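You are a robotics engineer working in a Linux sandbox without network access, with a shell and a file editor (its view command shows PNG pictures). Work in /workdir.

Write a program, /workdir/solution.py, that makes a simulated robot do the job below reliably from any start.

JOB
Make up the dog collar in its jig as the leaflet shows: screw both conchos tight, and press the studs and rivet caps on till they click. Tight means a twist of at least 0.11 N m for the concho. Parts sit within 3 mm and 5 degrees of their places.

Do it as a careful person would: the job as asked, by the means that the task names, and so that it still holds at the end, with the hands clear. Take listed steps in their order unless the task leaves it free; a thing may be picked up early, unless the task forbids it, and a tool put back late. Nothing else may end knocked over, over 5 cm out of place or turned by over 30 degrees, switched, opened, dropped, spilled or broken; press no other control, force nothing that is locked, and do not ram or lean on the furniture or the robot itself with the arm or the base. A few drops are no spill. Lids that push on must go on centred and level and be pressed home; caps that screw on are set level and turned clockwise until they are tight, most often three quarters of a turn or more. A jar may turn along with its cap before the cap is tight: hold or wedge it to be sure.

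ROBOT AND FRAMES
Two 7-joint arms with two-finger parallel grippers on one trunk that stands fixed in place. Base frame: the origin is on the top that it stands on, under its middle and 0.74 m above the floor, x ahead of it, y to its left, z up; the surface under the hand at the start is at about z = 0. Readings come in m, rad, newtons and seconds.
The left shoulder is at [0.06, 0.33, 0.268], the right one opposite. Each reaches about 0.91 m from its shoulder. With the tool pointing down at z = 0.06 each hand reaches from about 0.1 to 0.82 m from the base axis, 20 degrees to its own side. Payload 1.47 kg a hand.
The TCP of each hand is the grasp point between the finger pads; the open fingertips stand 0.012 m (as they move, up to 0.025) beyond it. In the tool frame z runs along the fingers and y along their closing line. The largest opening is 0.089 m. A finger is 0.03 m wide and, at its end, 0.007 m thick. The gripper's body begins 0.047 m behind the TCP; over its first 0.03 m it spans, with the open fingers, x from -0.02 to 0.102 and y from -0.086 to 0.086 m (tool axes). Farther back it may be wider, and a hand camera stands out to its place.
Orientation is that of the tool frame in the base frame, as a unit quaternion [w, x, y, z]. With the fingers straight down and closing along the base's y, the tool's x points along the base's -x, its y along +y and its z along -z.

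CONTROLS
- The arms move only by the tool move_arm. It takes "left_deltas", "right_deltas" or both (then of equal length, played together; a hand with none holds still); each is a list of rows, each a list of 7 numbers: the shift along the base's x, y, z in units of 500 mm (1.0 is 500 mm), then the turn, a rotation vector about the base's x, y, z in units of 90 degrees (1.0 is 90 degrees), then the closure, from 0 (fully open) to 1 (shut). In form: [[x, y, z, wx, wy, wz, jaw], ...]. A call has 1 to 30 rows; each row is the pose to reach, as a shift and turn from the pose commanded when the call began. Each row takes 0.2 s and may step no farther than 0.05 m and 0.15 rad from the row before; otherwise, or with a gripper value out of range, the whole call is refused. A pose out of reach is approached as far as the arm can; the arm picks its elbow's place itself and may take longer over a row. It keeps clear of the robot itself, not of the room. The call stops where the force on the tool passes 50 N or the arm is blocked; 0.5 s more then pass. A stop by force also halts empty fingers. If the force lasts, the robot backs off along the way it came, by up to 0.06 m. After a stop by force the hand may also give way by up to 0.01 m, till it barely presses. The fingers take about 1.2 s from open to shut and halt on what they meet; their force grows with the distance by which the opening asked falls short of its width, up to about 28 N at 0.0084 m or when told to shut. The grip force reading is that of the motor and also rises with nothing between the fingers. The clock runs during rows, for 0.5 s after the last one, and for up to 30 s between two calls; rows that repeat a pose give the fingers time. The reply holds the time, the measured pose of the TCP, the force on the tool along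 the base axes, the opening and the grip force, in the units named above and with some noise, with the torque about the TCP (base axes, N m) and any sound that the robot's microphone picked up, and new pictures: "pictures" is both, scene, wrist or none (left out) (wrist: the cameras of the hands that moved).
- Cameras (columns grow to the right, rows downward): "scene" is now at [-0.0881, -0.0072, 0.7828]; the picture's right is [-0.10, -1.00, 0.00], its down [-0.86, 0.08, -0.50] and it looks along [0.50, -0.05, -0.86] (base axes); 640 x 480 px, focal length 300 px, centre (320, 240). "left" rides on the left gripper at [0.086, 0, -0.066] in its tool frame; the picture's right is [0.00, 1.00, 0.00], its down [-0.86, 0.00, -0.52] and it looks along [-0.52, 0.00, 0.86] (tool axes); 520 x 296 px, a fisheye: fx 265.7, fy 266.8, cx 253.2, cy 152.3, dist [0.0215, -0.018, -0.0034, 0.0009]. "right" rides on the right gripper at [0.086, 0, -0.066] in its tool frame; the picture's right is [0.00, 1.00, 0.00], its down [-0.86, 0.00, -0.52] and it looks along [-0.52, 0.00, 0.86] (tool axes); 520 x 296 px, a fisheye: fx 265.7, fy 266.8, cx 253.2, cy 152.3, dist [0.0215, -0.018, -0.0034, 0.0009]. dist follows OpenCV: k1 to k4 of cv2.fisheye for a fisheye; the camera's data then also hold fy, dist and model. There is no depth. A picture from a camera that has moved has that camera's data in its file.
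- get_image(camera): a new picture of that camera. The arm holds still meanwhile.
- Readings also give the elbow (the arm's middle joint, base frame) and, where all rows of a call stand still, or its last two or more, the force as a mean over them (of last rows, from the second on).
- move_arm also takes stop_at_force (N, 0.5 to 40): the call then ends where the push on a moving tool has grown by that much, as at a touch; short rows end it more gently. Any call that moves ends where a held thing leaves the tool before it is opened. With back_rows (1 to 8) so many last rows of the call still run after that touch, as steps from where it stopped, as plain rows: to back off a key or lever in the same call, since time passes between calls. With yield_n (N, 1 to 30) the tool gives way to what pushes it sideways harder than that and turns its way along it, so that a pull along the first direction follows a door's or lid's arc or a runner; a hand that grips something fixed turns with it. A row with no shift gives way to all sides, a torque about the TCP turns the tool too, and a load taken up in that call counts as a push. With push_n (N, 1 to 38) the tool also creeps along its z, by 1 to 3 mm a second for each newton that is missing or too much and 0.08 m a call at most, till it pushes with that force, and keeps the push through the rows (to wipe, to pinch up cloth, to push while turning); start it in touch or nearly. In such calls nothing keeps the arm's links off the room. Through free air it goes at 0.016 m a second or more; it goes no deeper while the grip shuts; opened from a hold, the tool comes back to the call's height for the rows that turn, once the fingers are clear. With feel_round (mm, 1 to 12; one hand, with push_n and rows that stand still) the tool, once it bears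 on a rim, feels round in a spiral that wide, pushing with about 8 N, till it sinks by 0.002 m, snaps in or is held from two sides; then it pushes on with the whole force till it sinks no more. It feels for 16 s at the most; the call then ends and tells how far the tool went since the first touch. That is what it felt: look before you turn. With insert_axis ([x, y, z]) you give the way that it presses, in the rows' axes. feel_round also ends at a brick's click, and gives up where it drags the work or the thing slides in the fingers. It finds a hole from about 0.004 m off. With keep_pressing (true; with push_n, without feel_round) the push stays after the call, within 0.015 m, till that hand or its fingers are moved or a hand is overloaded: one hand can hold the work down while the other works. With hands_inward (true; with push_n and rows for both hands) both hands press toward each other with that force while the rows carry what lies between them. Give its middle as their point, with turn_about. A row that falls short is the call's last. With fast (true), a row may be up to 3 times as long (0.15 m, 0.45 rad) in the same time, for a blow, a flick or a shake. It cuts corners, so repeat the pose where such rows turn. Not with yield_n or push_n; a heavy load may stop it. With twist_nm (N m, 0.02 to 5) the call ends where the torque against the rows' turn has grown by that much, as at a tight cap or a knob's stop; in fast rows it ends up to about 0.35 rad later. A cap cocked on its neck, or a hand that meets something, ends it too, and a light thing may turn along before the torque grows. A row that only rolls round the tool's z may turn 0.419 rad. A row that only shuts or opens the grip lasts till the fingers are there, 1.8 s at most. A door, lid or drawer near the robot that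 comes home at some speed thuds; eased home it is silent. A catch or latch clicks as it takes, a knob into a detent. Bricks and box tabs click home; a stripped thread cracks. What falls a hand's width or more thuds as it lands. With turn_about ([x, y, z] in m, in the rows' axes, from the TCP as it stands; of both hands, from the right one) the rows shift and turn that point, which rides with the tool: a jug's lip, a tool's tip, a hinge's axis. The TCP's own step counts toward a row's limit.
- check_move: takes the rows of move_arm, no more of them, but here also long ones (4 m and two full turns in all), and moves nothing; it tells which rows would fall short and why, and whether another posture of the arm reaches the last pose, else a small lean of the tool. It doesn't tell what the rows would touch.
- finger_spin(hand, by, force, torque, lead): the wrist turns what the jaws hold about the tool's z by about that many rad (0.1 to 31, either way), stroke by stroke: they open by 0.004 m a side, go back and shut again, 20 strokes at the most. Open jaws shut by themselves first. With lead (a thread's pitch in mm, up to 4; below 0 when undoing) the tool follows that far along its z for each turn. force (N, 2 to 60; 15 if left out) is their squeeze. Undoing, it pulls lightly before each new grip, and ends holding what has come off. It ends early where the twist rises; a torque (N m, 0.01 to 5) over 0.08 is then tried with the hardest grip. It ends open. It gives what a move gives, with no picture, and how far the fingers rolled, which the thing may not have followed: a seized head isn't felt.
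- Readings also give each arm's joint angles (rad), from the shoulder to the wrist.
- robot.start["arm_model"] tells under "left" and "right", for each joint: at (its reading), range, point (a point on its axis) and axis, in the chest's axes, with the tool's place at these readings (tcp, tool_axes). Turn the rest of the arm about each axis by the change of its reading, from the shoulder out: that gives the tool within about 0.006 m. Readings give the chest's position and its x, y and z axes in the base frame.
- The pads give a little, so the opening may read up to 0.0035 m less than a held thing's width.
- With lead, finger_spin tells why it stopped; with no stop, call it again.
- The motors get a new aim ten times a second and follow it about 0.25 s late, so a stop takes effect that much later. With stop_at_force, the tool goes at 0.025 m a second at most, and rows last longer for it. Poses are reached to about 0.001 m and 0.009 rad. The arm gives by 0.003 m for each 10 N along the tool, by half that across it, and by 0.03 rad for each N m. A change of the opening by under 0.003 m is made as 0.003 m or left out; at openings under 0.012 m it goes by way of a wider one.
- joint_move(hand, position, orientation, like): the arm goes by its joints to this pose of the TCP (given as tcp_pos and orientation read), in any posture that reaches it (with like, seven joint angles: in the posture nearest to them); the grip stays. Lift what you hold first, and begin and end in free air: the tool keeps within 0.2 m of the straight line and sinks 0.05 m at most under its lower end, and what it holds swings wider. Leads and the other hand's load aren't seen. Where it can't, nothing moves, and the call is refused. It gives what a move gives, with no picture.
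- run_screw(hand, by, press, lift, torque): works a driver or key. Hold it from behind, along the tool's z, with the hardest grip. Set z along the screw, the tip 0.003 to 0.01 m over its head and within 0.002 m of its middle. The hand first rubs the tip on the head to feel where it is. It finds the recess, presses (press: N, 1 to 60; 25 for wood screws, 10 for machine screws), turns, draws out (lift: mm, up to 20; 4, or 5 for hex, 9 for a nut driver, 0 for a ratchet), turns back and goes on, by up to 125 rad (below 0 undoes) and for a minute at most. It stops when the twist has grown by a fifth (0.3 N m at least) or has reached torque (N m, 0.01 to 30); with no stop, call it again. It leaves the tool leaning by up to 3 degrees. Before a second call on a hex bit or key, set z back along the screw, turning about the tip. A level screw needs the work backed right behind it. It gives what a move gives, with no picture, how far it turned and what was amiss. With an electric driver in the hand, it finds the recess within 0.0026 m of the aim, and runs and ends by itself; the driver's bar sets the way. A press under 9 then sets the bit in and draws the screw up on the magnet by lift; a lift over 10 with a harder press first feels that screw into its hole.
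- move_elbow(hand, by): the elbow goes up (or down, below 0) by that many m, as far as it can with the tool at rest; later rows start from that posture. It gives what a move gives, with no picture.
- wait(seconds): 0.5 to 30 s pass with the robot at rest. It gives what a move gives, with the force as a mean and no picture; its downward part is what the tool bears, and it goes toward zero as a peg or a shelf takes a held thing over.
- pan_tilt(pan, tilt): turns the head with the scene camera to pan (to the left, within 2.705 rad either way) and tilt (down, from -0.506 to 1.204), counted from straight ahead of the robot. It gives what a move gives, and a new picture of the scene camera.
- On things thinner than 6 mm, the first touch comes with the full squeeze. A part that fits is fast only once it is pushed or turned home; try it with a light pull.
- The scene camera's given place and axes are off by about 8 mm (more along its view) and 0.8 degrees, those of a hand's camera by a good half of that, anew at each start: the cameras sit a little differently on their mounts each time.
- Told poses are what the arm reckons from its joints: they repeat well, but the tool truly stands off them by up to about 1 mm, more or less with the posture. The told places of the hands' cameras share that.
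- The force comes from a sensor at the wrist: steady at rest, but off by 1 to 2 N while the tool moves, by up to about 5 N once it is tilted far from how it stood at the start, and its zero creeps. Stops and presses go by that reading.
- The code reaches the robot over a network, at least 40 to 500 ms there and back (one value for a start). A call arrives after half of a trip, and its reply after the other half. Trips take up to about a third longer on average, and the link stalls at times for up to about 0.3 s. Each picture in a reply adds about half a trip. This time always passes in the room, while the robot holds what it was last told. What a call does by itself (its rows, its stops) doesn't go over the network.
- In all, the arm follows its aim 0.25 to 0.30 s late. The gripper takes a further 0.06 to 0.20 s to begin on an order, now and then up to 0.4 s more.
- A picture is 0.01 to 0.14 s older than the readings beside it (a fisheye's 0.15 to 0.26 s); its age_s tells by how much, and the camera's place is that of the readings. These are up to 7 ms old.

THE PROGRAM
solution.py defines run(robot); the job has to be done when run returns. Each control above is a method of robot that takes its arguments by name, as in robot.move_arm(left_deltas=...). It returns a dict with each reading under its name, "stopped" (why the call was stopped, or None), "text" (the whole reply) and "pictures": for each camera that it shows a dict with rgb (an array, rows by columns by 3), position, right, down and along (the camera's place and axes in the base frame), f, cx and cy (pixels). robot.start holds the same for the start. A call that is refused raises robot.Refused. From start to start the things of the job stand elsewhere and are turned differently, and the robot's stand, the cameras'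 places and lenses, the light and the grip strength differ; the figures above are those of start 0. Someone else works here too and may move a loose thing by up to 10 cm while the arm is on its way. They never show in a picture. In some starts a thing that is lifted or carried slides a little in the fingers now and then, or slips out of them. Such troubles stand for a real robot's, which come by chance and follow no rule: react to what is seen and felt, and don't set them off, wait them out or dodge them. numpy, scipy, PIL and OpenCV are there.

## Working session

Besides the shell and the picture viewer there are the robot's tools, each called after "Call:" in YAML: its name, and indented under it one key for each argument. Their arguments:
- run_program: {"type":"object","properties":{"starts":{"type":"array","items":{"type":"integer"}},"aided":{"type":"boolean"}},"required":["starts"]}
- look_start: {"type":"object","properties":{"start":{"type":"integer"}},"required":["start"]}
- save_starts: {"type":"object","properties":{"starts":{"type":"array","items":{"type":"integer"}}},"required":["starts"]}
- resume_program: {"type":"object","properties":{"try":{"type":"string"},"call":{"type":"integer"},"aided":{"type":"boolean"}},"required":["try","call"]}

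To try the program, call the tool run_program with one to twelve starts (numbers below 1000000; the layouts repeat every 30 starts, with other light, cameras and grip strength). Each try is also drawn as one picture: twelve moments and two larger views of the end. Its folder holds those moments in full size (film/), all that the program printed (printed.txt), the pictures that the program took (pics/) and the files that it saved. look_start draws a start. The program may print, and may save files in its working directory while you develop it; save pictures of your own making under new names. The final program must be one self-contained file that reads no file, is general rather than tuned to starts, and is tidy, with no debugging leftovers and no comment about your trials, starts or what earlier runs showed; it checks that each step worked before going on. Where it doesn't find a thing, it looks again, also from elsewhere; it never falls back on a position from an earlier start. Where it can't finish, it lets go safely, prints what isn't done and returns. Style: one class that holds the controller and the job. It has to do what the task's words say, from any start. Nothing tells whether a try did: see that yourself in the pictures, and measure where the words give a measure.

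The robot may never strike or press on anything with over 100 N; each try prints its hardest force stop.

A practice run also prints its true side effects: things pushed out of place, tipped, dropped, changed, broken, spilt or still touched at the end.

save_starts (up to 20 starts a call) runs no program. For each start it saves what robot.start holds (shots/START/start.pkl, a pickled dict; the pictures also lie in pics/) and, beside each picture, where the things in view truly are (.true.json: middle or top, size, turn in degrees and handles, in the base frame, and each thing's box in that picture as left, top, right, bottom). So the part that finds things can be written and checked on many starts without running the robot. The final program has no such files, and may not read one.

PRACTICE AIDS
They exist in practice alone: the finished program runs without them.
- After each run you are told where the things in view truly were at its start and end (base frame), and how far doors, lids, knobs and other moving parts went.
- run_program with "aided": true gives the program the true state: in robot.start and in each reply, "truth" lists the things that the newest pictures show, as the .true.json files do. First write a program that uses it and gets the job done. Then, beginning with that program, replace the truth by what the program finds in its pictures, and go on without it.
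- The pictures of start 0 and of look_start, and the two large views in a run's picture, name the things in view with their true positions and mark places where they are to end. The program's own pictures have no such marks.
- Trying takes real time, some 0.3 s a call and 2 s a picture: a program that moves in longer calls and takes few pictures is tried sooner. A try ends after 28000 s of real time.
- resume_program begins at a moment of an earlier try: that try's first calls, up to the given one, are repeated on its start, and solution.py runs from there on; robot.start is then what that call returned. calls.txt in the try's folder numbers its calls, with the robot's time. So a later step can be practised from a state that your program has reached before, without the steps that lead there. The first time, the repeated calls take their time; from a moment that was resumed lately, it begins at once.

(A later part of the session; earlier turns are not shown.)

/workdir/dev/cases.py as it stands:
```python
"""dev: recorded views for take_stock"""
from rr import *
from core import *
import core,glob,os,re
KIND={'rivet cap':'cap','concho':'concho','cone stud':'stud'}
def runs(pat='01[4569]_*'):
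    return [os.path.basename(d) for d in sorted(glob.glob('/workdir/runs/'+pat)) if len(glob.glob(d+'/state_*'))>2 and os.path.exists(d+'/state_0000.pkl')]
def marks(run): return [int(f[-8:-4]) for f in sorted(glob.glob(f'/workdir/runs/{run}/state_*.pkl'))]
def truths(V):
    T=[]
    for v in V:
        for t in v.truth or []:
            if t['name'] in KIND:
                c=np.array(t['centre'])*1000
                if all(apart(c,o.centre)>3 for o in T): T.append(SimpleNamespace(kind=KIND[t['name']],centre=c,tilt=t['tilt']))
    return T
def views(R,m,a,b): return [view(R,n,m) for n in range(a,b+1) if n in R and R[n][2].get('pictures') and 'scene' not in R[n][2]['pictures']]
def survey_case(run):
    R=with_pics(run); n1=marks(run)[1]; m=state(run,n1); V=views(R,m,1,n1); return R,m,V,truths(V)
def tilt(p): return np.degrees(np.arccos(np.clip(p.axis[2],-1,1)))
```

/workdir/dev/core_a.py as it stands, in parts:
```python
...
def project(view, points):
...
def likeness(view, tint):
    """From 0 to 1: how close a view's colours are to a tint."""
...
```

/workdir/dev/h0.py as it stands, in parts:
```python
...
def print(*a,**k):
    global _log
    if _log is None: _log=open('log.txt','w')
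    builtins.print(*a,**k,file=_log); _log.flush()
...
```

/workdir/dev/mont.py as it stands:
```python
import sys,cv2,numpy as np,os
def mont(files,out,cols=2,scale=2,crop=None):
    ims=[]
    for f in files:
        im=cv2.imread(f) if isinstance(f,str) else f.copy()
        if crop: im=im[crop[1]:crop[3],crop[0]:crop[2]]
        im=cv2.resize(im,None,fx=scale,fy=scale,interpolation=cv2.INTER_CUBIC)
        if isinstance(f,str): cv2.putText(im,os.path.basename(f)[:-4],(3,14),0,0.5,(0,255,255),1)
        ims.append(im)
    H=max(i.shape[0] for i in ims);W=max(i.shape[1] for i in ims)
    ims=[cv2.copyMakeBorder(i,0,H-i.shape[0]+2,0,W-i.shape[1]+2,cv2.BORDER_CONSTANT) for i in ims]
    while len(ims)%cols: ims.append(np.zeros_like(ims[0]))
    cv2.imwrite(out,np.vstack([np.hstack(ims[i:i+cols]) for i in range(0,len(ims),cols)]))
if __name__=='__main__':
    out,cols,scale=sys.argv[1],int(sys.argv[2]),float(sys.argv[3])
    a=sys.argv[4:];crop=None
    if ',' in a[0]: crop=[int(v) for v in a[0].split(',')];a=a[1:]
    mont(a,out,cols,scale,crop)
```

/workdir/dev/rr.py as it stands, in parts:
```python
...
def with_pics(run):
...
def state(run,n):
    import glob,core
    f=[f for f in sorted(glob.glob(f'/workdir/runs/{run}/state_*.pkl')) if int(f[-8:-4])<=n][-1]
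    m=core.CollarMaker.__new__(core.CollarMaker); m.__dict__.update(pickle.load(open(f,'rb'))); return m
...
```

```bash
cd /workdir; awk '/lay tab/{f=1} f' runs/036_start239/log.txt | grep -v "register\|make_room" | cut -c1-190 | head -48
```

```text
== 313 t=846 cpu=139 lay tab
    fit dark 1 q 0.57 moved [0.8 0.8 0. ] [-1.8  0.   0. ]
!! SETBACK 315 lay take_flat take_flat the tab has been moved
== 315 t=852 cpu=140 lay tab
    fallen q 0.87 [261.3 211.1  22.7] [-88.4   4.1  32.8] from [289.7 206.7  20. ] [-124.9    0.     0. ]
 found 325 tab [261.3 211.1  22.7] [-88.4   4.1  32.8] 
    fit bright 5 q 1.23 moved [-0.8 -0.4  0.3] [-0.1  0.   0. ]
    fit dark 1 q 0.82 moved [-0.2 -0.3  0. ] [-3.3  0.   0. ]
 closed 334 right aim [259.2 203.1  45.5] at [259.2 202.9  44.3] x [-0.03, 0.68, 0.73] width 48.8 for 40.0
!! SETBACK 334 lay take_flat take_flat close_on close_on the fingers did not close on the part as planned
== 335 t=890 cpu=146 lay tab
    fallen q 0.84 [258.6 211.2  23.7] [-272.1    5.3  -37.4] from [255.9 215.4  20. ] [-269.3    0.     0. ]
 found 346 tab [258.6 211.2  23.7] [-272.1    5.3  -37.4] 
    fit bright 5 q 1.22 moved [0.  0.2 0.2] [0. 0. 0.]
    fit dark 1 q 0.81 moved [ 0.8 -0.7  0. ] [3.5 0.  0. ]
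 closed 355 right aim [261.7 201.1  45.8] at [261.8 201.5  44.8] x [0.06, 0.62, 0.78] width 48.8 for 40.0
!! SETBACK 355 lay take_flat take_flat close_on close_on the fingers did not close on the part as planned
== 356 t=937 cpu=151 lay tab
    fallen q 0.93 [259.2 218.5  21.8] [-271.1   -1.6   35.2] from [269.1 216.8  20. ] [-279.1    0.     0. ]
 found 367 tab [259.2 218.5  21.8] [-271.1   -1.6   35.2] 
    fit bright 5 q 1.27 moved [-0.3 -0.1  0.4] [-0.1  0.   0. ]
    fit dark 1 q 0.40 moved [-0.7 -1.9  0. ] [-3.2  0.   0. ]
!! SETBACK 369 lay take_flat take_flat the tab has been moved
== 369 t=970 cpu=156 lay tab
    fallen q 0.86 [260.9 210.5  21.3] [-450.8   -2.    30.4] from [253.2 209.7  20. ] [-449.2    0.     0. ]
 found 379 tab [260.9 210.5  21.3] [-450.8   -2.    30.4] 
    fit bright 5 q 1.25 moved [0.1 0.2 0.3] [0. 0. 0.]
    fit dark 1 q 1.25 moved [1.1 2.9 0. ] [-1.6  0.   0. ]
 closed 386 right aim [260.2 209.4  44.6] at [260.2 209.7  43.6] x [0.04, 0.97, -0.25] width 48.8 for 40.1
!! SETBACK 386 lay take_flat take_flat close_on close_on the fingers did not close on the part as planned
== 387 t=1009 cpu=161 lay tab
    fallen q 0.81 [259.4 218.8  21.4] [-270.1   -0.4   32.9] from [268.3 215.2  20. ] [-287.7    0.     0. ]
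 found 397 tab [259.4 218.8  21.4] [-270.1   -0.4   32.9] 
    fit bright 5 q 1.25 moved [ 0.4 -0.1  0.3] [0. 0. 0.]
    fit dark 1 q 0.34 moved [-0.4  0.3  0. ] [-2.7  0.   0. ]
!! SETBACK 399 lay take_flat take_flat the tab has been moved
== 399 t=1038 cpu=166 lay tab
    fallen q 0.60 [268.8 225.4  26.5] [-365.1  -37.8   -4.7] from [269.9 228.2  20. ] [-351.6    0.     0. ]
   REFUSED 410 joint_move it found no way there; nothing moved
   REFUSED 412 joint_move it found no way there; nothing moved
   REFUSED 414 joint_move it found no way there; nothing moved
   REFUSED 416 joint_move it found no way there; nothing moved
   REFUSED 418 joint_move it found no way there; nothing moved
 found 418 tab [268.8 225.4  26.5] [-365.1  -37.8   -4.7] 
!! SETBACK 418 lay find_flat find_flat look_at travel no clear route for the right arm
== 418 t=1072 cpu=172 lay tab
    fallen q 0.84 [259.  210.9  21.3] [-270.8    2.   -27.1] from [257.9 215.   20. ] [-270.5    0.     0. ]
 found 428 tab [259.  210.9  21.3] [-270.8    2.   -27.1] 
```

```bash
cd /workdir; grep "^==\|examined\|SETBACK\|NUDGE\|nudged\|^   <" runs/036_start232/log.txt | grep -v "make_room [a-z]* on post [0-9]*$" | cut -c1-170 | awk 'NR<16 || /SETBACK|NUDGE|nudged|post 10|4[0-9][0-9]\.[0-9] /' | head -70
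```

```text
== 0 t=0 cpu=0 survey
   <stud [352.6 207.9  18.8] tilt 90 az 48 q 0.39 d 0.43>
   <stud [ 289.8 -410.1   19. ] tilt 89 az -14 q 0.52 d 0.29>
   <stud [ 389.2 -370.    18.8] tilt 90 az 16 q 0.46 d 0.28>
   <stud [434.6 115.4   6.8] tilt 90 az 63 q 0.26 d 0.49>
   <stud [409.9  -7.9   6.8] tilt 90 az 137 q 0.29 d 0.60>
   <cap [322.7  16.1  18. ] tilt 0 az -15 q 0.59 d 0.66>
   <cap [415.6 -78.6   6. ] tilt 0 az 20 q 0.63 d 0.74>
   <concho [ 411.3 -233.1    7.5] tilt 2 az 132 q 0.71 d 0.39>
   <concho [ 368.2 -452.3    7. ] tilt 0 az 2 q 0.60 d 0.47>
   <stud [ 293.1 -494.6    6.9] tilt 89 az -179 q 0.20 d 0.93>
   <spool [ 180.  -530.3   22.1] tilt 0 az 15 q 1.45 d 0.00>
   <spool [ 250.1 -530.5   22.1] tilt 0 az 65 q 1.27 d 0.00>
   <spool [ 320.2 -530.3   22.2] tilt 1 az 168 q 1.09 d 0.00>
== 49 t=106 cpu=114 lay strap
 examined 124 <cap [415.5 -78.5   6. ] tilt 0 az -125 q 0.71 d 0.60> 
 examined 177 <concho [ 411.4 -233.1    7.2] tilt 1 az -45 q 0.64 d 0.41> 
 examined 230 <concho [ 368.2 -451.7    7.2] tilt 1 az -75 q 0.74 d 0.22> 
!! SETBACK 232 fasten fetch take_part take_part the concho has been moved
!! SETBACK 245 fasten fetch examine examine the concho is not where it was expected
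!! SETBACK 251 fasten fetch take_part take_part plan_part choose no hand can get there
!! SETBACK 258 fasten fetch take_part take_part plan_part choose no hand can get there
 NUDGE 265 <concho [ 366.8 -551.2    7. ] tilt 0 az -152 q 0.63 d 0.17>
 nudged 272 [ 372.6 -538.5   86.8] <concho [ 370.6 -541.9    7. ] tilt 0 az -152 q 0.63 d 0.17>
!! SETBACK 439 lay seat_flat seat_flat the tab does not go over the posts
 examined 538 <stud [409.6  -7.6   7.4] tilt 86 az 140 q 0.41 d 0.44> 
 examined 609 <stud [434.4 115.    6.9] tilt 90 az 68 q 0.40 d 0.17> 
 examined 725 <stud [ 290.2 -410.2   18.8] tilt 90 az -12 q 0.50 d 0.36> 
== 773 t=1769 cpu=232 fasten stud on post 10
 examined 786 <stud [ 289.5 -494.2    6.9] tilt 89 az 157 q 0.20 d 0.25> 
!! SETBACK 795 fasten set_down travel swing command the part slipped out of the fingers
== 796 t=1831 cpu=246 fasten stud on post 10
!! SETBACK 806 fasten fetch take_part take_part plan_part choose no hand can get there
== 807 t=1862 cpu=257 fasten stud on post 10
!! SETBACK 817 fasten fetch take_part take_part plan_part choose no hand can get there
== 818 t=1894 cpu=268 fasten stud on post 10
!! SETBACK 830 fasten fetch examine examine the stud is not where it was expected
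== 830 t=1925 cpu=274 fasten stud on post 10
!! SETBACK 888 fasten fetch examine examine look_at choose no hand can get there
== 888 t=2060 cpu=324 fasten stud on post 10
!! SETBACK 888 fasten fetch examine examine look_at choose no hand can get there
== 888 t=2060 cpu=324 fasten stud on post 10
!! SETBACK 888 fasten fetch examine examine look_at choose no hand can get there
== 888 t=2060 cpu=324 fasten stud on post 10
!! SETBACK 904 fasten fetch examine examine the stud is not where it was expected
== 904 t=2136 cpu=334 fasten stud on post 10
!! SETBACK 904 fasten fetch examine examine look_at choose no hand can get there
== 904 t=2136 cpu=334 fasten stud on post 10
!! SETBACK 904 fasten fetch examine examine look_at choose no hand can get there
== 904 t=2136 cpu=334 fasten stud on post 10
```

```bash
cd /workdir; cat > dev/t_239.py <<'E'
from cases import *
from mont import mont
R=with_pics('036_start239'); m=state('036_start239',313); V=views(R,m,313,320); P=np.array([411,257,25.])
ims=[np.ascontiguousarray(v.rgb[...,::-1]) for v in V]+[cv2.cvtColor(np.uint8(255*likeness(v,'tab')),cv2.COLOR_GRAY2BGR) for v in V]
mont(ims,'/workdir/dev/out.png',3,1); print([(v.n,v.tcp) for v in V])
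for v in V:
    px=project(v,P-[0,8,0]); c=v.rgb[int(px.imag)-2:int(px.imag)+3,int(px.real)-2:int(px.real)+3].mean((0,1)); print(c,np.log((c[[0,2]]+2)/(c[1]+2)).round(2).tolist())
E
dev/py t_239.py
```

```text
[(315, array([410.6, 242.5,  93.7])), (317, array([436.4, 201.3, 175.3])), (319, array([355.3, 230.5, 175.2]))]
[15.7 10.8  6.9] [0.32, -0.36]
[76.1 66.2 56.5] [0.14, -0.15]
[16.7  9.6  5.7] [0.48, -0.41]
```

View /workdir/dev/out.png

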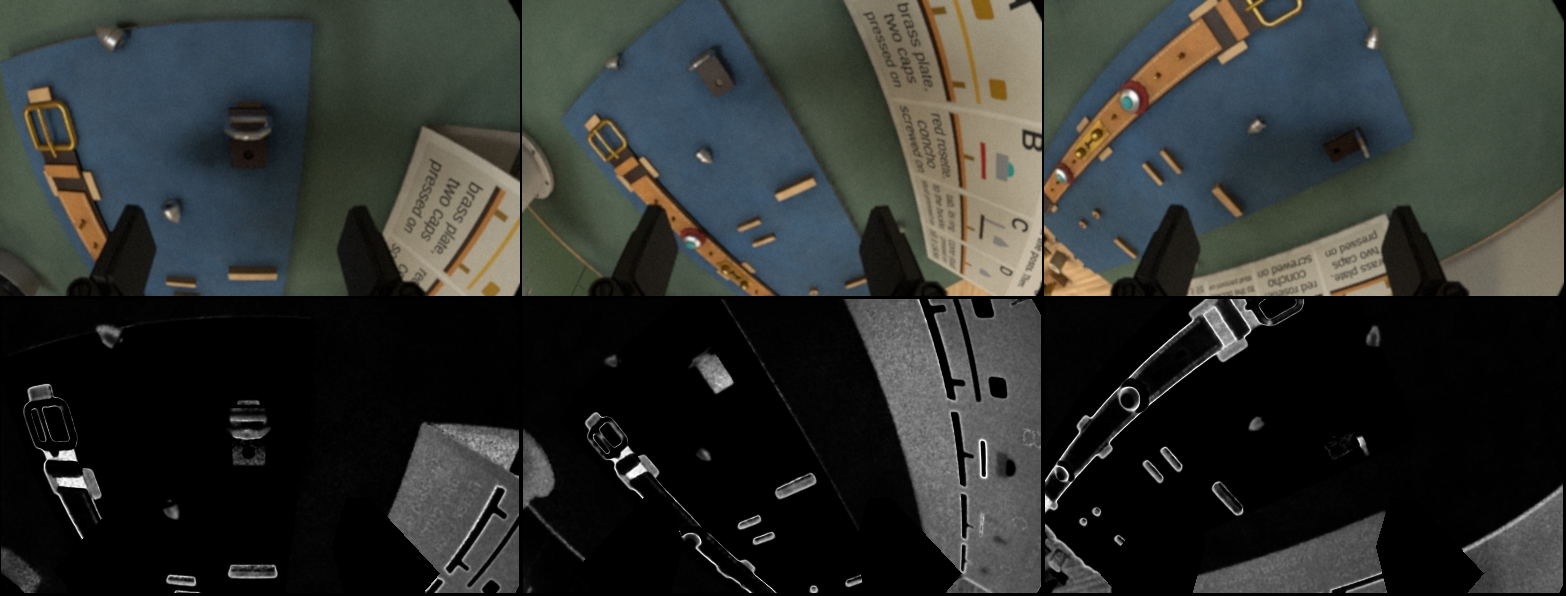

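```bash
cd /workdir; wc -l dev/core.py; sed -n 1,520p dev/core.py
```

```text
1722 dev/core.py
"""Makes up the dog collar in its jig. Lengths are in millimetres, angles in radians."""
from itertools import compress
from types import SimpleNamespace

import cv2
import numpy as np
from scipy.sparse.csgraph import dijkstra
from scipy.spatial.transform import Rotation

# The robot

HANDS = ('left', 'right')
UP = np.array([0.0, 0.0, 1.0])
FULL_OPENING = 89.0
JOINT_COMPLIANCE = 1.2e-6
TOOL_COMPLIANCE = 0.22
TIME_ALLOWED = 6000
# The fingers are set this far over a grip, where they clear the tallest thing on the bench.
HOVER = 50 * UP
# In one move by the joints the hand strays no farther than this from the straight line.
BOW = 175
ELBOW_SWING = 1.2
# Elbow swing, forearm roll and wrist bend from which postures are sought; a wrist bent back reaches nearer the base.
ARM_SEEDS = [(0, 0, 0.7), (0, 1.3, 1.35), (0, -1.3, 1.35), (0.8, 0, 0.7), (-0.8, 0, 0.7),
             (0, 2.9, -0.7), (0, -2.9, -0.7)]
JOINT_MARGINS = (0.1, 0.1, 0.1, 0.02, 0.02, 0.1, 0.1)
# Both arms fold up to park; the right one, with no wall beside it, then turns its shoulder away from the jig.
FOLDED = (-0.88, -0.82, 0.0, 2.64, 0.0, 1.32)
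PARKING = {'left': [FOLDED], 'right': [FOLDED, (-2.4, 0.2, 0.0, 1.4, 0.0, 1.54)]}
PARKED_RADIUS = {'left': 190, 'right': 150}
CAMERA_OFFSET = np.array([0.0, -39.4, -101.6])
CAMERA_AXES = np.array([[0, 1, 0], [-0.8559, 0, -0.5172], [-0.5172, 0, 0.8559]]).T

# The jig, in the frame of its board: the buckle lies toward +y.

BOARD_SIZE = (117.5, 329.5)
BOARD_TOP = 12.0
STRAP_TOP = 20.0
COLLAR = (-70.0, 12.0)
# From the buckle on: place along the strap, letter on the leaflet, height of the tip.
POSTS = [(166, 'C', 29.0), (134, 'D', 25.3), (96, 'B', 28.0), (58, 'D', 25.3), (24, 'A', 27.5),
         (-24, 'A', 27.5), (-58, 'D', 25.3), (-96, 'B', 28.0), (-134, 'D', 25.3), (-166, 'D', 25.3)]
# By letter: what goes on the post, and the thickness of what lies under it on the strap.
FASTENERS = {'A': ('cap', 2), 'B': ('concho', 3), 'C': ('stud', 4), 'D': ('stud', 0)}
TIGHT = 0.15
# Wooden blocks and rests: x, y, half length, half width, top.
BLOCKS = [(x, y, 4, 14, 16) for x in (-93.5, -46.5) for y in (-213, 12, 217)]
RESTS = [(83, -115, 23, 5, 22), (83, 115, 23, 5, 22), (8, 58, 16, 3, 21), (8, 92, 16, 3, 21)]
# Whatever else stands on the board, in the form that clearance() takes.
FIXTURES = [(0, 0, 0, *BOARD_SIZE, 0, BOARD_TOP), (-70, 2, 0, 19, 300, 0, 16.5), (-70, 260, 0, 25, 32, 0, 23),
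            (8, -100, 0, 0, 0, 7, 24), (8, -160, 0, 0, 0, 7, 24), (80.5, 262, 0, 7, 16, 0, 21)]
# Room left for the walls, and for the tools and boxes that stand farther along the bench.
SURROUNDINGS = [(670, 0, 0, 300, 1500, 0, 1500), (0, 1150, 0, 1500, 300, 0, 1500)] + [
    (0, side * (start + 300), 0, 600, 300, 0, top) for side in (-1, 1) for start, top in ((475, 45), (600, 120))]

# Rings of the turned things, bore first: height from the middle, radius, weight as a crease, weight as a spot.
PROFILES = {
    'stud': [(-9, 3, 0, 1), (-9, 6.8, 0.7, 0), (-2.5, 6.8, 0.4, 0), (-1, 6.8, 0, 0), (9, 1.4, 0, 2)],
    'cap': [(-6, 3, 0, 1.5), (-6, 6.3, 0.7, 0), (0.5, 6.3, 0.3, 0), (2.5, 6.1, 0, 0), (4.6, 4.4, 0, 0),
            (5.9, 1.6, 0, 0)],
    'concho': [(-7, 3.2, 0, 1.5), (-7, 12.5, 0.7, 0), (1.7, 12.5, 0.7, 0), (3.8, 6.6, 1, 0), (6.6, 3, 0, 0)],
    'spool': [(-22, 18.5, 0, 0), (22, 18.5, 1, 0), (22, 7, 1, 0)]}
# Tilts in degrees at which they rest on a flat top, and at which they may lean on something.
RESTING_TILTS = {'stud': (0, 90, 119), 'cap': (0, 89), 'concho': (0, 90, 164, 180), 'spool': (0,)}
LEANING_TILTS = {'stud': (45, 150), 'cap': (45, 135, 180), 'concho': (33, 60, 130), 'spool': ()}
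# Leans of the hand at which a part may be set down.
LEANS = np.radians(np.arange(-20, 69, 4))
# Holds on a flat part: its offset along the tool's x, the fingertips' depth below it, and the hand's lean.
# Level fingertips ride over a thin part on a bare top; their corners catch it.
HOLDS = np.array([(offset, sink, 0) for offset in (0, -9, 9) for sink in (2.5, 1.2)]
                 + [(-12.5, -0.3, 0.25), (12.5, -0.3, -0.25)])
# Offsets along the tool's x and y at which a hole is felt for.
SEARCH = [(0, 0), (1.1, 0), (-1.1, 0), (0, 1.1), (0, -1.1), (2.2, 0), (-2.2, 0),
          (1.2, 1.2), (-1.2, 1.2), (-1.2, -1.2), (1.2, -1.2)]

# Colours as log ratios of red and of blue to green, with their spread.
TINTS = {'board': [(-0.35, 0.3, 0.25)], 'paper': [(0.06, -0.08, 0.1)], 'strap': [(0.43, -0.62, 0.16)],
         'plate': [(0.25, -1.1, 0.4)], 'rosette': [(0.88, -0.12, 0.3)], 'tab': [(0.27, -0.16, 0.14)],
         'cap': [(0.25, -1.05, 0.3)], 'stud': [(0.04, -0.05, 0.13)],
         'concho': [(0.04, -0.05, 0.13), (-0.85, -0.05, 0.25)]}
# Mixes of red, green and blue in which a thing outshines what lies around it.
TONES = {'bright': (1, 0, 0), 'dark': (0, -0.5, -0.5), 'red': (1, -1, 0), 'yellow': (-0.6, 1.3, -0.7)}
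# Edge strengths are kept as whole multiples of one in this many, to save memory.
EDGE_UNIT = 2000


# Geometry. A pose is (x, y, z, yaw, roll, pitch); most functions take stacks of their arguments.

def rotation(vector):
    return Rotation.from_rotvec(vector).as_matrix()


def unit(vectors):
    return vectors / (np.linalg.norm(vectors, axis=-1, keepdims=True) + 1e-9)


def tilted(tilt, yaw):
    return np.stack(np.broadcast_arrays(np.sin(tilt) * np.cos(yaw), np.sin(tilt) * np.sin(yaw), np.cos(tilt)), -1)


def at_height(point, z):
    return np.array([point[0], point[1], z], float)


def apart(one, other):
    """Distance in plan."""
    return np.linalg.norm(np.asarray(one)[..., :2] - np.asarray(other)[..., :2], axis=-1)


def lattice(*ranges):
    return np.stack(np.meshgrid(*ranges, indexing='ij'), -1).reshape(-1, len(ranges)).astype(float)


def frame(poses):
    return Rotation.from_euler('ZXY', np.asarray(poses)[..., 3:]).as_matrix()


def placed(points, poses):
    poses = np.asarray(poses, float)
    moved = np.reshape(points, (-1, 3)) @ frame(poses).swapaxes(-1, -2) + poses[..., None, :3]
    return moved.reshape(poses.shape[:-1] + np.shape(points))


def placed_prisms(prisms, pose):
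    prisms = np.array(prisms, float)
    middles = placed(prisms[:, [0, 1, 6]], pose)
    return np.c_[middles[:, :2], prisms[:, 2] + pose[3], prisms[:, 3:6], middles[:, 2]]


def bow(path):
    """How far a path strays from the straight stretch between its ends."""
    chord = path[-1] - path[0]
    shares = np.clip((path - path[0]) @ chord / (chord @ chord + 1e-6), 0, 1)
    return np.linalg.norm(path - path[0] - np.outer(shares, chord), axis=1).max()


def tool_axes(heading, lean=0.0):
    """Fingers down with the camera side toward heading; a lean raises that side."""
    return (rotation(np.multiply.outer(heading, UP)) @ np.diag([1.0, -1.0, -1.0])
            @ rotation(np.multiply.outer(lean, [0.0, 1.0, 0.0])))


def fingertip(opening):
    """How far the fingertips stand beyond the TCP."""
    return np.sqrt(55.0 ** 2 - (opening / 2 - 8.5) ** 2) - 29.6


def finger_corner(opening, lean):
    """How far the fingers of a leaning hand reach below the TCP."""
    return 15 * np.abs(np.sin(lean)) + fingertip(opening) * np.cos(lean)


def hand_shape(openings):
    """Balls (x, y, z, radius) in the tool frame that cover the hand."""
    across = np.linspace(-15, 15, 7)
    finger = np.vstack([lattice(across, [0, 3.7, 7.5], [0], [0]), lattice(across, [0, 12], [-14], [0]),
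                        lattice([-10, 0, 10], [6, 20], [-42], [9]), lattice([-10, 10], [32], [-74, -94], [14])])
    body = np.vstack([lattice([-10, 10], [-40, -20, 20, 40], [-52, -72], [14]),
                      lattice([35, 55, 75, 92], [-18, 0, 18], [-57, -77], [16]),
                      lattice([0], [0], [-110, -140, -170, -200, -230], [52])])
    finger = finger + np.stack(np.broadcast_arrays(0, openings / 2, fingertip(openings), 0), -1)[..., None, :]
    return np.concatenate([finger, finger * [1, -1, 1, 1], np.broadcast_to(body, finger.shape[:-2] + body.shape)], -2)


def beside(points, prism):
    """Distance in plan from an upright prism (x, y, yaw, half length, half width, rounding, top); inside below 0."""
    x, y, yaw, length, width, radius, _ = prism
    dx, dy = points[..., 0] - x, points[..., 1] - y
    along = np.abs(dx * np.cos(yaw) + dy * np.sin(yaw)) - length
    across = np.abs(dy * np.cos(yaw) - dx * np.sin(yaw)) - width
    return np.hypot(np.maximum(along, 0), np.maximum(across, 0)) + np.minimum(np.maximum(along, across), 0) - radius


def clearance(points, radii, prisms):
    """Least gap, up to 40, between balls (..., n, 3) and prisms.

    Heights are known better than places, so a gap under a bare point counts sixfold.
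    """
    gaps = np.full(points.shape[:-1], 40.0) + radii
    scale = np.where(np.asarray(radii) > 0, 1.0, 6.0)
    low, high = points.reshape(-1, 3).min(0), points.reshape(-1, 3).max(0)
    for prism in prisms:
        if beside((low + high) / 2, prism) < apart(low, high) / 2 + 40 + np.max(radii):
            above = np.maximum(points[..., 2] - prism[6], 0) * scale
            gaps = np.minimum(gaps, np.hypot(np.maximum(beside(points, prism), 0), above))
    return (gaps - radii).min(-1)


def hand_gap(positions, axes, openings, prisms):
    shape = hand_shape(openings).astype(np.float32)
    points = np.asarray(positions)[:, None] + shape[..., :3] @ np.asarray(axes).swapaxes(-1, -2)
    return clearance(points.astype(np.float32), shape[..., 3], np.float32(prisms))


def extent(kind, axes, toward):
    """How far a turned thing reaches from its middle in a direction."""
    height, radius, _, _ = np.array(PROFILES[kind], float).T
    cos = np.sum(axes * toward, -1)[..., None]
    return np.max(height * cos + radius * np.sqrt(np.maximum(1 - cos ** 2, 0)), -1)


def footprint(part):
    """The prism round a turned thing."""
    yaw = np.arctan2(part.axis[1], part.axis[0])
    ahead, left, behind, top = extent(part.kind, part.axis, tilted(np.pi / 2 * np.array([1, 1, 1, 0]),
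                                                                   yaw + np.pi / 2 * np.arange(4)))
    rounding = min(ahead, left) * part.axis[2] ** 4
    return (*(part.centre + tilted(np.pi / 2, yaw) * (ahead - behind) / 2)[:2], yaw,
            (ahead + behind) / 2 - rounding, left - rounding, rounding, part.centre[2] + top)


def landing(kind, centres, axes, widths, leans):
    """The TCP's height at which a part, given in the tool frame, is let go at a lean, and how badly it lands.

    Best it lands upright; on its side it is half way there.
    """
    down = tilted(leans, np.pi)
    lowest = np.sum(centres * down, -1) + extent(kind, axes, down)
    corner = finger_corner(widths, leans) + 0.7
    tilt = np.degrees(np.arccos(np.clip(-np.sum(axes * down, -1), -1, 1)))
    cost = np.minimum(0.04 * tilt + 0.5 * np.maximum(tilt - 25, 0), 12 + 0.3 * np.abs(tilt - 90))
    return np.maximum(lowest, corner), cost + 2 * np.maximum(corner - lowest, 0) + 0.5 * np.abs(leans)


def grounds(point, prisms):
    """Heights of the tops that a thing near a point may rest on."""
    prisms = prisms[prisms[:, 6] < 27]
    inside, tops = np.array([beside(np.asarray(point), prism) for prism in prisms]), prisms[:, 6]
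    return np.unique(tops[(inside < 8) & (tops >= tops[inside < -14].max())])


# Outlines: short segments (n, 2, 3) that keep the thing on their left.

def polyline(corners, z, step):
    runs = [np.linspace(a, b, int(np.ceil(apart(a, b) / step)) + 1) for a, b in zip(corners, corners[1:])]
    return np.insert(np.vstack([np.stack([run[:-1], run[1:]], 1) for run in runs]), 2, z, axis=2)


def rectangle(x, y, half_x, half_y, z, step=5.0):
    return polyline(np.array([[1, 1], [-1, 1], [-1, -1], [1, -1], [1, 1]]) * [half_x, half_y] + [x, y], z, step)


def circle(y, radius, count):
    """Round a disc, or with a negative count round a hole."""
    angles = np.linspace(0, 2 * np.pi, abs(count) + 1) * np.sign(count)
    corners = tilted(np.pi / 2, angles) * radius / np.cos(np.pi / count) + [0, y, 0]
    return np.stack([corners[:-1], corners[1:]], 1)


def drawing(tone, rim, skirt, holes=()):
    """A flat thing's edges; where its side shows, the rim appears lower by the skirt."""
    segments = np.vstack([rim, *(circle(y, 2.8, -8) for y in holes)])
    return SimpleNamespace(tone=tone, rim=rim, segments=segments, skirt=skirt * (np.arange(len(segments)) < len(rim)))


def joined(*models):
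    """One drawing from pairs of a drawing and its place."""
    return SimpleNamespace(tone=models[0][0].tone, skirt=np.concatenate([model.skirt for model, _ in models]),
                           segments=np.vstack([model.segments + place for model, place in models]))


def wood():
    return drawing('bright', np.vstack([rectangle(*block, 4) for block in BLOCKS + RESTS]), 2)


def leaflet_card():
    """The lower edges of the leaflet, from the middle of its foot."""
    return drawing('bright', polyline(np.array([[170, 210], [0, 210], [0, -210], [170, -210]]), 0, 20), 0)


def make_flat(name, post):
    """A flat part that goes over the posts, with its places on the board (of its top) and the ways to grip it.

    A grip is the heading of the hand, the width, and the place of the pads along the part.
    """
    x, y = COLLAR
    quarter, eighths = np.pi / 2, np.arange(8) * np.pi / 4
    if name == 'strap':
        flat = SimpleNamespace(
            look=drawing('bright', rectangle(0, 0, 16.5, 200, 0, 10), 1.7, [place for place, _, _ in POSTS]),
            thickness=3.5, rack=(83, 0, 25.5), seat=(x, y, STRAP_TOP), turns=(0, np.pi),
            prisms=[(0, 0, 0, 16.5, 200, 0, 0)],
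            grips=lattice([quarter, -quarter], [33], [0, -25, 25, -50, 50, -80, 80]))
    elif name == 'plate':
        flat = SimpleNamespace(
            look=drawing('yellow', rectangle(0, 0, 11, 36.3, 0), 1, (-24, 24)),
            thickness=2, rack=(8, 75, 23), seat=(x, y, STRAP_TOP + 2), turns=(0, np.pi),
            prisms=[(0, 0, 0, 11, 36.3, 0, 0)],
            grips=np.vstack([lattice([0, np.pi], [72.6], [0]), lattice([quarter, -quarter], [22], [0, -24, 24])]))
    elif name == 'rosette':
        flat = SimpleNamespace(
            look=drawing('red', circle(0, 17.5, 24), 2.5, [0]),
            thickness=3, rack=(8, -100 if post > 0 else -160, 24), seat=(x, y + post, STRAP_TOP + 3), turns=eighths,
            prisms=[(0, 0, 0, 0, 0, 18, 0)], grips=lattice(eighths, [35.5], [0]))
    else:
        flat = SimpleNamespace(
            look=drawing('dark', polyline(np.array([[-11, 10], [-11, -20], [11, -20], [11, 10]]), 0, 3), 4),
            thickness=4, rack=(80.5, 262, 25), seat=(x, y + post + 10, STRAP_TOP + 4), turns=[0],
            prisms=[(0, 0, 0, 11, 20, 0, 0), (0, 15, 0, 14, 3, 0, 26)],
            grips=np.vstack([lattice([quarter, -quarter], [22], [-14]), lattice([0, np.pi], [40], [0])]))
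    flat.name, flat.pose, flat.done = name, None, False
    # The changes of pose that move its rim by a millimetre.
    half_x, half_y, _ = np.abs(flat.look.rim).max((0, 1))
    flat.sway = np.array([1, 1, 1, (name != 'rosette') / half_y, 1 / half_y, 1 / half_x])
    return flat


def contour(kind, centres, axes, eye, count):
    """Segments and weights of the outline, and of the bright spots, that turned things show to an eye."""
    height, radius, crease, spot = np.array(PROFILES[kind], float).T
    outward = unit(np.c_[np.r_[-1, -np.diff(radius), 1], np.r_[0, np.diff(height), 0]])
    sight = unit(eye - centres)
    cos = np.sum(sight * axes, -1)[:, None]
    sin = np.sqrt(np.maximum(1 - cos ** 2, 1e-9))
    near = (sight - cos * axes) / sin
    frames = np.stack([near, np.cross(axes, near), axes], 1)
    rings = np.vstack(np.multiply.outer(radius, circle(0, 1, count)) + np.outer(height, UP)[:, None, None])
    bearings = (np.arange(count) + 0.5) * 2 * np.pi / count
    facing = np.clip(0.5 + 6 * ((cos * outward[:, 0])[..., None]
                                + (sin * outward[:, 1])[..., None] * np.cos(bearings)), 0, 1)
    below, above = facing[:, :-1], facing[:, 1:]
    shown = np.abs(below - above) + below * above * crease[:, None]
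    spots = np.where(height[:, None] < 0, below, above) * spot[:, None] * np.abs(cos[..., None])
    grazing = -cos * outward[1:-1, 0] / (sin * outward[1:-1, 1] + 1e-6)
    turn = np.arccos(np.clip(grazing, -1, 1))[..., None, None, None] * np.array([1, -1])[:, None, None]
    shares = np.array([[0, 1], [1, 2], [2, 3]]) / 3
    r, h = (value[:-1, None, None, None] + np.diff(value)[:, None, None, None] * shares for value in (radius, height))
    limbs = np.stack(np.broadcast_arrays(r * np.cos(turn), r * np.sin(turn), h), -1).reshape(len(cos), -1, 2, 3)
    local = np.concatenate([np.broadcast_to(rings, (len(cos), *rings.shape)), limbs], 1)
    steps = local[:, :, 1] - local[:, :, 0]
    lengths = np.hypot(steps[..., 1], steps[..., 0] * cos - steps[..., 2] * sin)
    weights = np.c_[shown.reshape(len(cos), -1), np.repeat(np.abs(grazing) < 1, 6, 1)] * lengths
    segments = (local.reshape(len(cos), -1, 3) @ frames + centres[:, None]).reshape(local.shape)
    marked = np.flatnonzero(np.repeat(spot, count))
    return (segments, weights), (segments[:, marked], spots.reshape(len(cos), -1)[:, marked] * lengths[:, marked])


# Pictures. Pixels are complex numbers: column + i * row.

def make_view(picture):
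    left, _, right = np.linalg.svd(np.array([picture['right'], picture['down'], picture['along']]).T)
    return SimpleNamespace(
        rgb=np.ascontiguousarray(picture['rgb']), clear=np.ones(picture['rgb'].shape[:2], np.float32), cache={},
        origin=np.array(picture['position']) * 1000, axes=left @ right,
        fx=picture['f'], fy=picture.get('fy', picture['f']), cx=picture['cx'], cy=picture['cy'],
        dist=np.float32([*picture['dist'][::-1], 1]) if 'dist' in picture else None)


def hand_view(picture, tcp, opening, mount):
    view = make_view(picture)
    view.tcp, view.tool, view.opening = tcp, view.axes @ CAMERA_AXES.T, opening
    return aim_view(view, mount)


def aim_view(view, mount):
    """Place a hand's view by the error of its camera's mount, and blank out the fingers."""
    told = view.tool @ CAMERA_AXES
    view.origin, view.axes = view.tcp + told @ (CAMERA_OFFSET + mount[:3]), told @ rotation(mount[3:])
    end, half = fingertip(view.opening), view.opening / 2
    finger = np.vstack([lattice([-16, 16], [half - 1.4, half + 9.4], [end + 1.4]),
                        lattice([-16, 16], [half - 1.4, half + 24], [end - 42])])
    view.clear[:] = 0
    view.clear[1:-1, 1:-1] = 1
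    for side in (1, -1):
        blank(view, view.tcp + (finger * [1, side, 1]) @ view.tool.T)
    return view


def blank(view, points):
    """Leave out of a view what lies behind a thing with these corners."""
    pixels = project(view, points)
    cv2.fillConvexPoly(view.clear, cv2.convexHull(np.c_[pixels.real, pixels.imag].round().astype(np.int32)), 0)
    view.cache = {}


def closeup(view, point, reach):
    """The part of a view that shows what is within reach of a point."""
    pixel, half = project(view, point), int(reach * view.fx / np.linalg.norm(point - view.origin)) + 15
    top, left = np.clip([int(pixel.imag) - half, int(pixel.real) - half], 0, np.array(view.clear.shape) - 15)
    window = np.s_[top:top + 2 * half, left:left + 2 * half]
    return SimpleNamespace(**{**vars(view), 'rgb': view.rgb[window], 'clear': view.clear[window], 'cache': {},
                              'cx': view.cx - int(left), 'cy': view.cy - int(top)})


def project(view, points):
    x, y, z = np.moveaxis(((points - view.origin) @ view.axes).astype(np.float32), -1, 0)
    radius = np.hypot(x, y) + 1e-6
    angle = np.arctan2(radius, z)
    if view.dist is None:
        bent = np.tan(np.minimum(angle, 1.5))
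    else:
        bent = angle * np.polyval(view.dist, np.minimum(angle * angle, 2.5))
    return (x * bent / radius * view.fx + view.cx) + 1j * (y * bent / radius * view.fy + view.cy)


def sample(image, pixels):
    """The image at these pixels; zero outside it."""
    pixels = np.asarray(pixels, np.complex64)
    flat = np.resize(pixels, (-(-pixels.size // 1024), 1024))
    values = cv2.remap(image, flat.view(np.float32).reshape(-1, 1024, 2), None, cv2.INTER_LINEAR)
    return values.reshape(-1, *image.shape[2:])[:pixels.size].reshape(pixels.shape + image.shape[2:])


def smooth(image, blur):
    return cv2.GaussianBlur(np.asarray(image, np.float32), (0, 0), blur)


def likeness(view, tint):
    """From 0 to 1: how close a view's colours are to a tint."""
    if tint not in view.cache:
        rgb = smooth(view.rgb, 0.7)
        ratios = np.log((rgb[..., [0, 2]] + 2) / (rgb[..., [1]] + 2))
        alike = np.max([np.exp(-np.sum((ratios - np.float32([red, blue])) ** 2, -1) / (2 * spread ** 2))
                        for red, blue, spread in TINTS[tint]], 0)
        view.cache[tint] = alike * np.clip(rgb.max(-1) / 25 - 1, 0, 1) * view.clear
    return view.cache[tint]


def glints(view):
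    """From 0 to 1: small white spots. A stud on its base mirrors the bench, and only its tip shines."""
    if 'glints' not in view.cache:
        pale = view.rgb.min(-1)
        view.cache['glints'] = np.clip(smooth(pale, 0.7) / (smooth(pale, 3) + 5) - 1, 0, 1) * likeness(view, 'stud')
    return view.cache['glints']


def edges(view, tone, blur):
    """Edges at twice the picture's size, evened out in contrast, with the clear area as third plane.

    With a tone they are its gradient; without one, colour edges of either sign, their angle doubled.
    """
    if (tone, blur) not in view.cache:
        rgb = cv2.resize(np.float32(view.rgb), None, fx=2, fy=2, interpolation=cv2.INTER_CUBIC).clip(0)
        mixes = [TONES[tone]] if tone else [(0.33, 0.33, 0.33), (1, -1, 0), (0, 1, -1)]
        planes = smooth(rgb @ np.float32(mixes).T, 2 * blur)
        slope = (cv2.Sobel(planes, -1, 1, 0) + 1j * cv2.Sobel(planes, -1, 0, 1)) * (blur + 0.6) / 4
        if not tone:
            slope = np.sum(slope ** 2, -1)
            slope /= np.sqrt(np.abs(slope)) + 1e-6
        level = np.sqrt(smooth(np.abs(slope) ** 2, 4 + 2 * blur)) + 1 + 0.02 * smooth(rgb[..., 1], 8)
        clear = cv2.resize(view.clear, None, fx=2, fy=2)
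        slope *= clear / level
        view.cache[tone, blur] = np.int16(np.dstack([slope.real, slope.imag, clear]) * EDGE_UNIT)
    return view.cache[tone, blur]


def match(view, segments, weights, tone, blur):
    """How much edge a view shows along segments (..., n, 2, 3), and how much of them it can see."""
    ends = project(view, segments)
    along = ends[..., 1] - ends[..., 0]
    across = -1j * along / (np.abs(along) + 1e-6)
    across = across if tone else across ** 2
    found = sample(edges(view, tone, blur), ends.sum(-1) + 0.5 + 0.5j) / np.float32(EDGE_UNIT)
    response = found[..., 0] * across.real + found[..., 1] * across.imag
    return np.array([np.sum(weights * response, -1), np.sum(weights * found[..., 2], -1)])


def cover(view, outline, poses, tint, depth):
    """How much more of a tint lies in a band inside an outline than in one outside it."""
    inward = np.cross(UP, unit(outline[:, 1] - outline[:, 0])) * depth
    bands = outline.mean(1) + np.array([1, 0.35, -0.35, -1])[:, None, None] * inward
    return sample(likeness(view, tint), project(view, placed(bands, poses))).mean(-1) @ [0.5, 0.5, -0.5, -0.5]


def in_sight(view, points, prisms):
    """Which points show in a view, with nothing in front of them."""
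    rays = points[:, None] + unit(view.origin - points)[:, None] * np.array([0, 8, 16, 25, 35, 50, 80, 130])[:, None]
    return (sample(view.clear, project(view, points)) > 0.9) & (clearance(rays, 0, prisms) > 1)


# Fitting

def scan(score, candidates):
    return np.concatenate([score(batch) for batch in np.array_split(candidates, 1 + len(candidates) // 1000)])


def climb(score, start, spread, rounds=12, count=120):
    """The parameters near start that score best, by a cross-entropy search."""
    random = np.random.default_rng(0)
    middle, shape = np.array(start, float), np.diag(spread)
    weights = np.log(count // 5 + 0.5) - np.log(np.arange(count // 5) + 1)
    weights /= weights.sum()
    for _ in range(rounds):
        steps = random.standard_normal((count, len(shape))) @ shape
        best = steps[np.argsort(-score(middle + steps))[:len(weights)]]
        middle += weights @ best
        shape = np.linalg.qr(np.vstack([0.3 * shape, np.sqrt(weights)[:, None] * best]), 'r')
    return middle


def as_seen(model, pose, view):
    """A drawing's segments as a view sees them near a pose, and their weights."""
    eye = (view.origin - pose[:3]) @ frame(pose)
    sight = eye - model.segments.mean(1)
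    side_shows = np.sum(np.cross(model.segments[:, 1] - model.segments[:, 0], UP) * sight, 1) > 0
    weights = np.minimum(180 / np.linalg.norm(sight, axis=1), 1) ** 2
    return model.segments - (side_shows * model.skirt)[:, None, None] * UP, weights


def fit_drawings(models, views, guess, spread):
    """The pose, about a spread off a guess at most, that fits drawings to views, and how well they fit."""
    seen = [(view, model.tone, *as_seen(model, guess, view)) for view in views for model in models]
    spread = np.array(spread, float)

    def tally(poses, blur):
        return sum(match(view, placed(segments, poses), weights, tone, blur) for view, tone, segments, weights in seen)

    def score(poses, blur):
        return tally(poses, blur)[0] - 0.5 * np.sum(((poses - guess) / (spread + 1e-9)) ** 2, 1)

    pose = climb(lambda poses: score(poses, 1.5), guess, spread, 10, 200)
    pose = climb(lambda poses: score(poses, 0.5), pose, spread / 4, 12)
    found, visible = tally(pose[None], 0.5)[:, 0]
    return pose, found / (visible + 2)


def fit_fallen(flat, views, guess, prisms):
    """The pose of a flat part that may lean on something, and how well it fits."""
    starts = guess + lattice([0], [0], [-4, 4], [0], [-5, 0, 5], [-5, 0, 5]) * flat.sway
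    pose, _ = max((fit_drawings([flat.look], views, start, 3 * flat.sway) for start in starts), key=lambda fit: fit[1])
```

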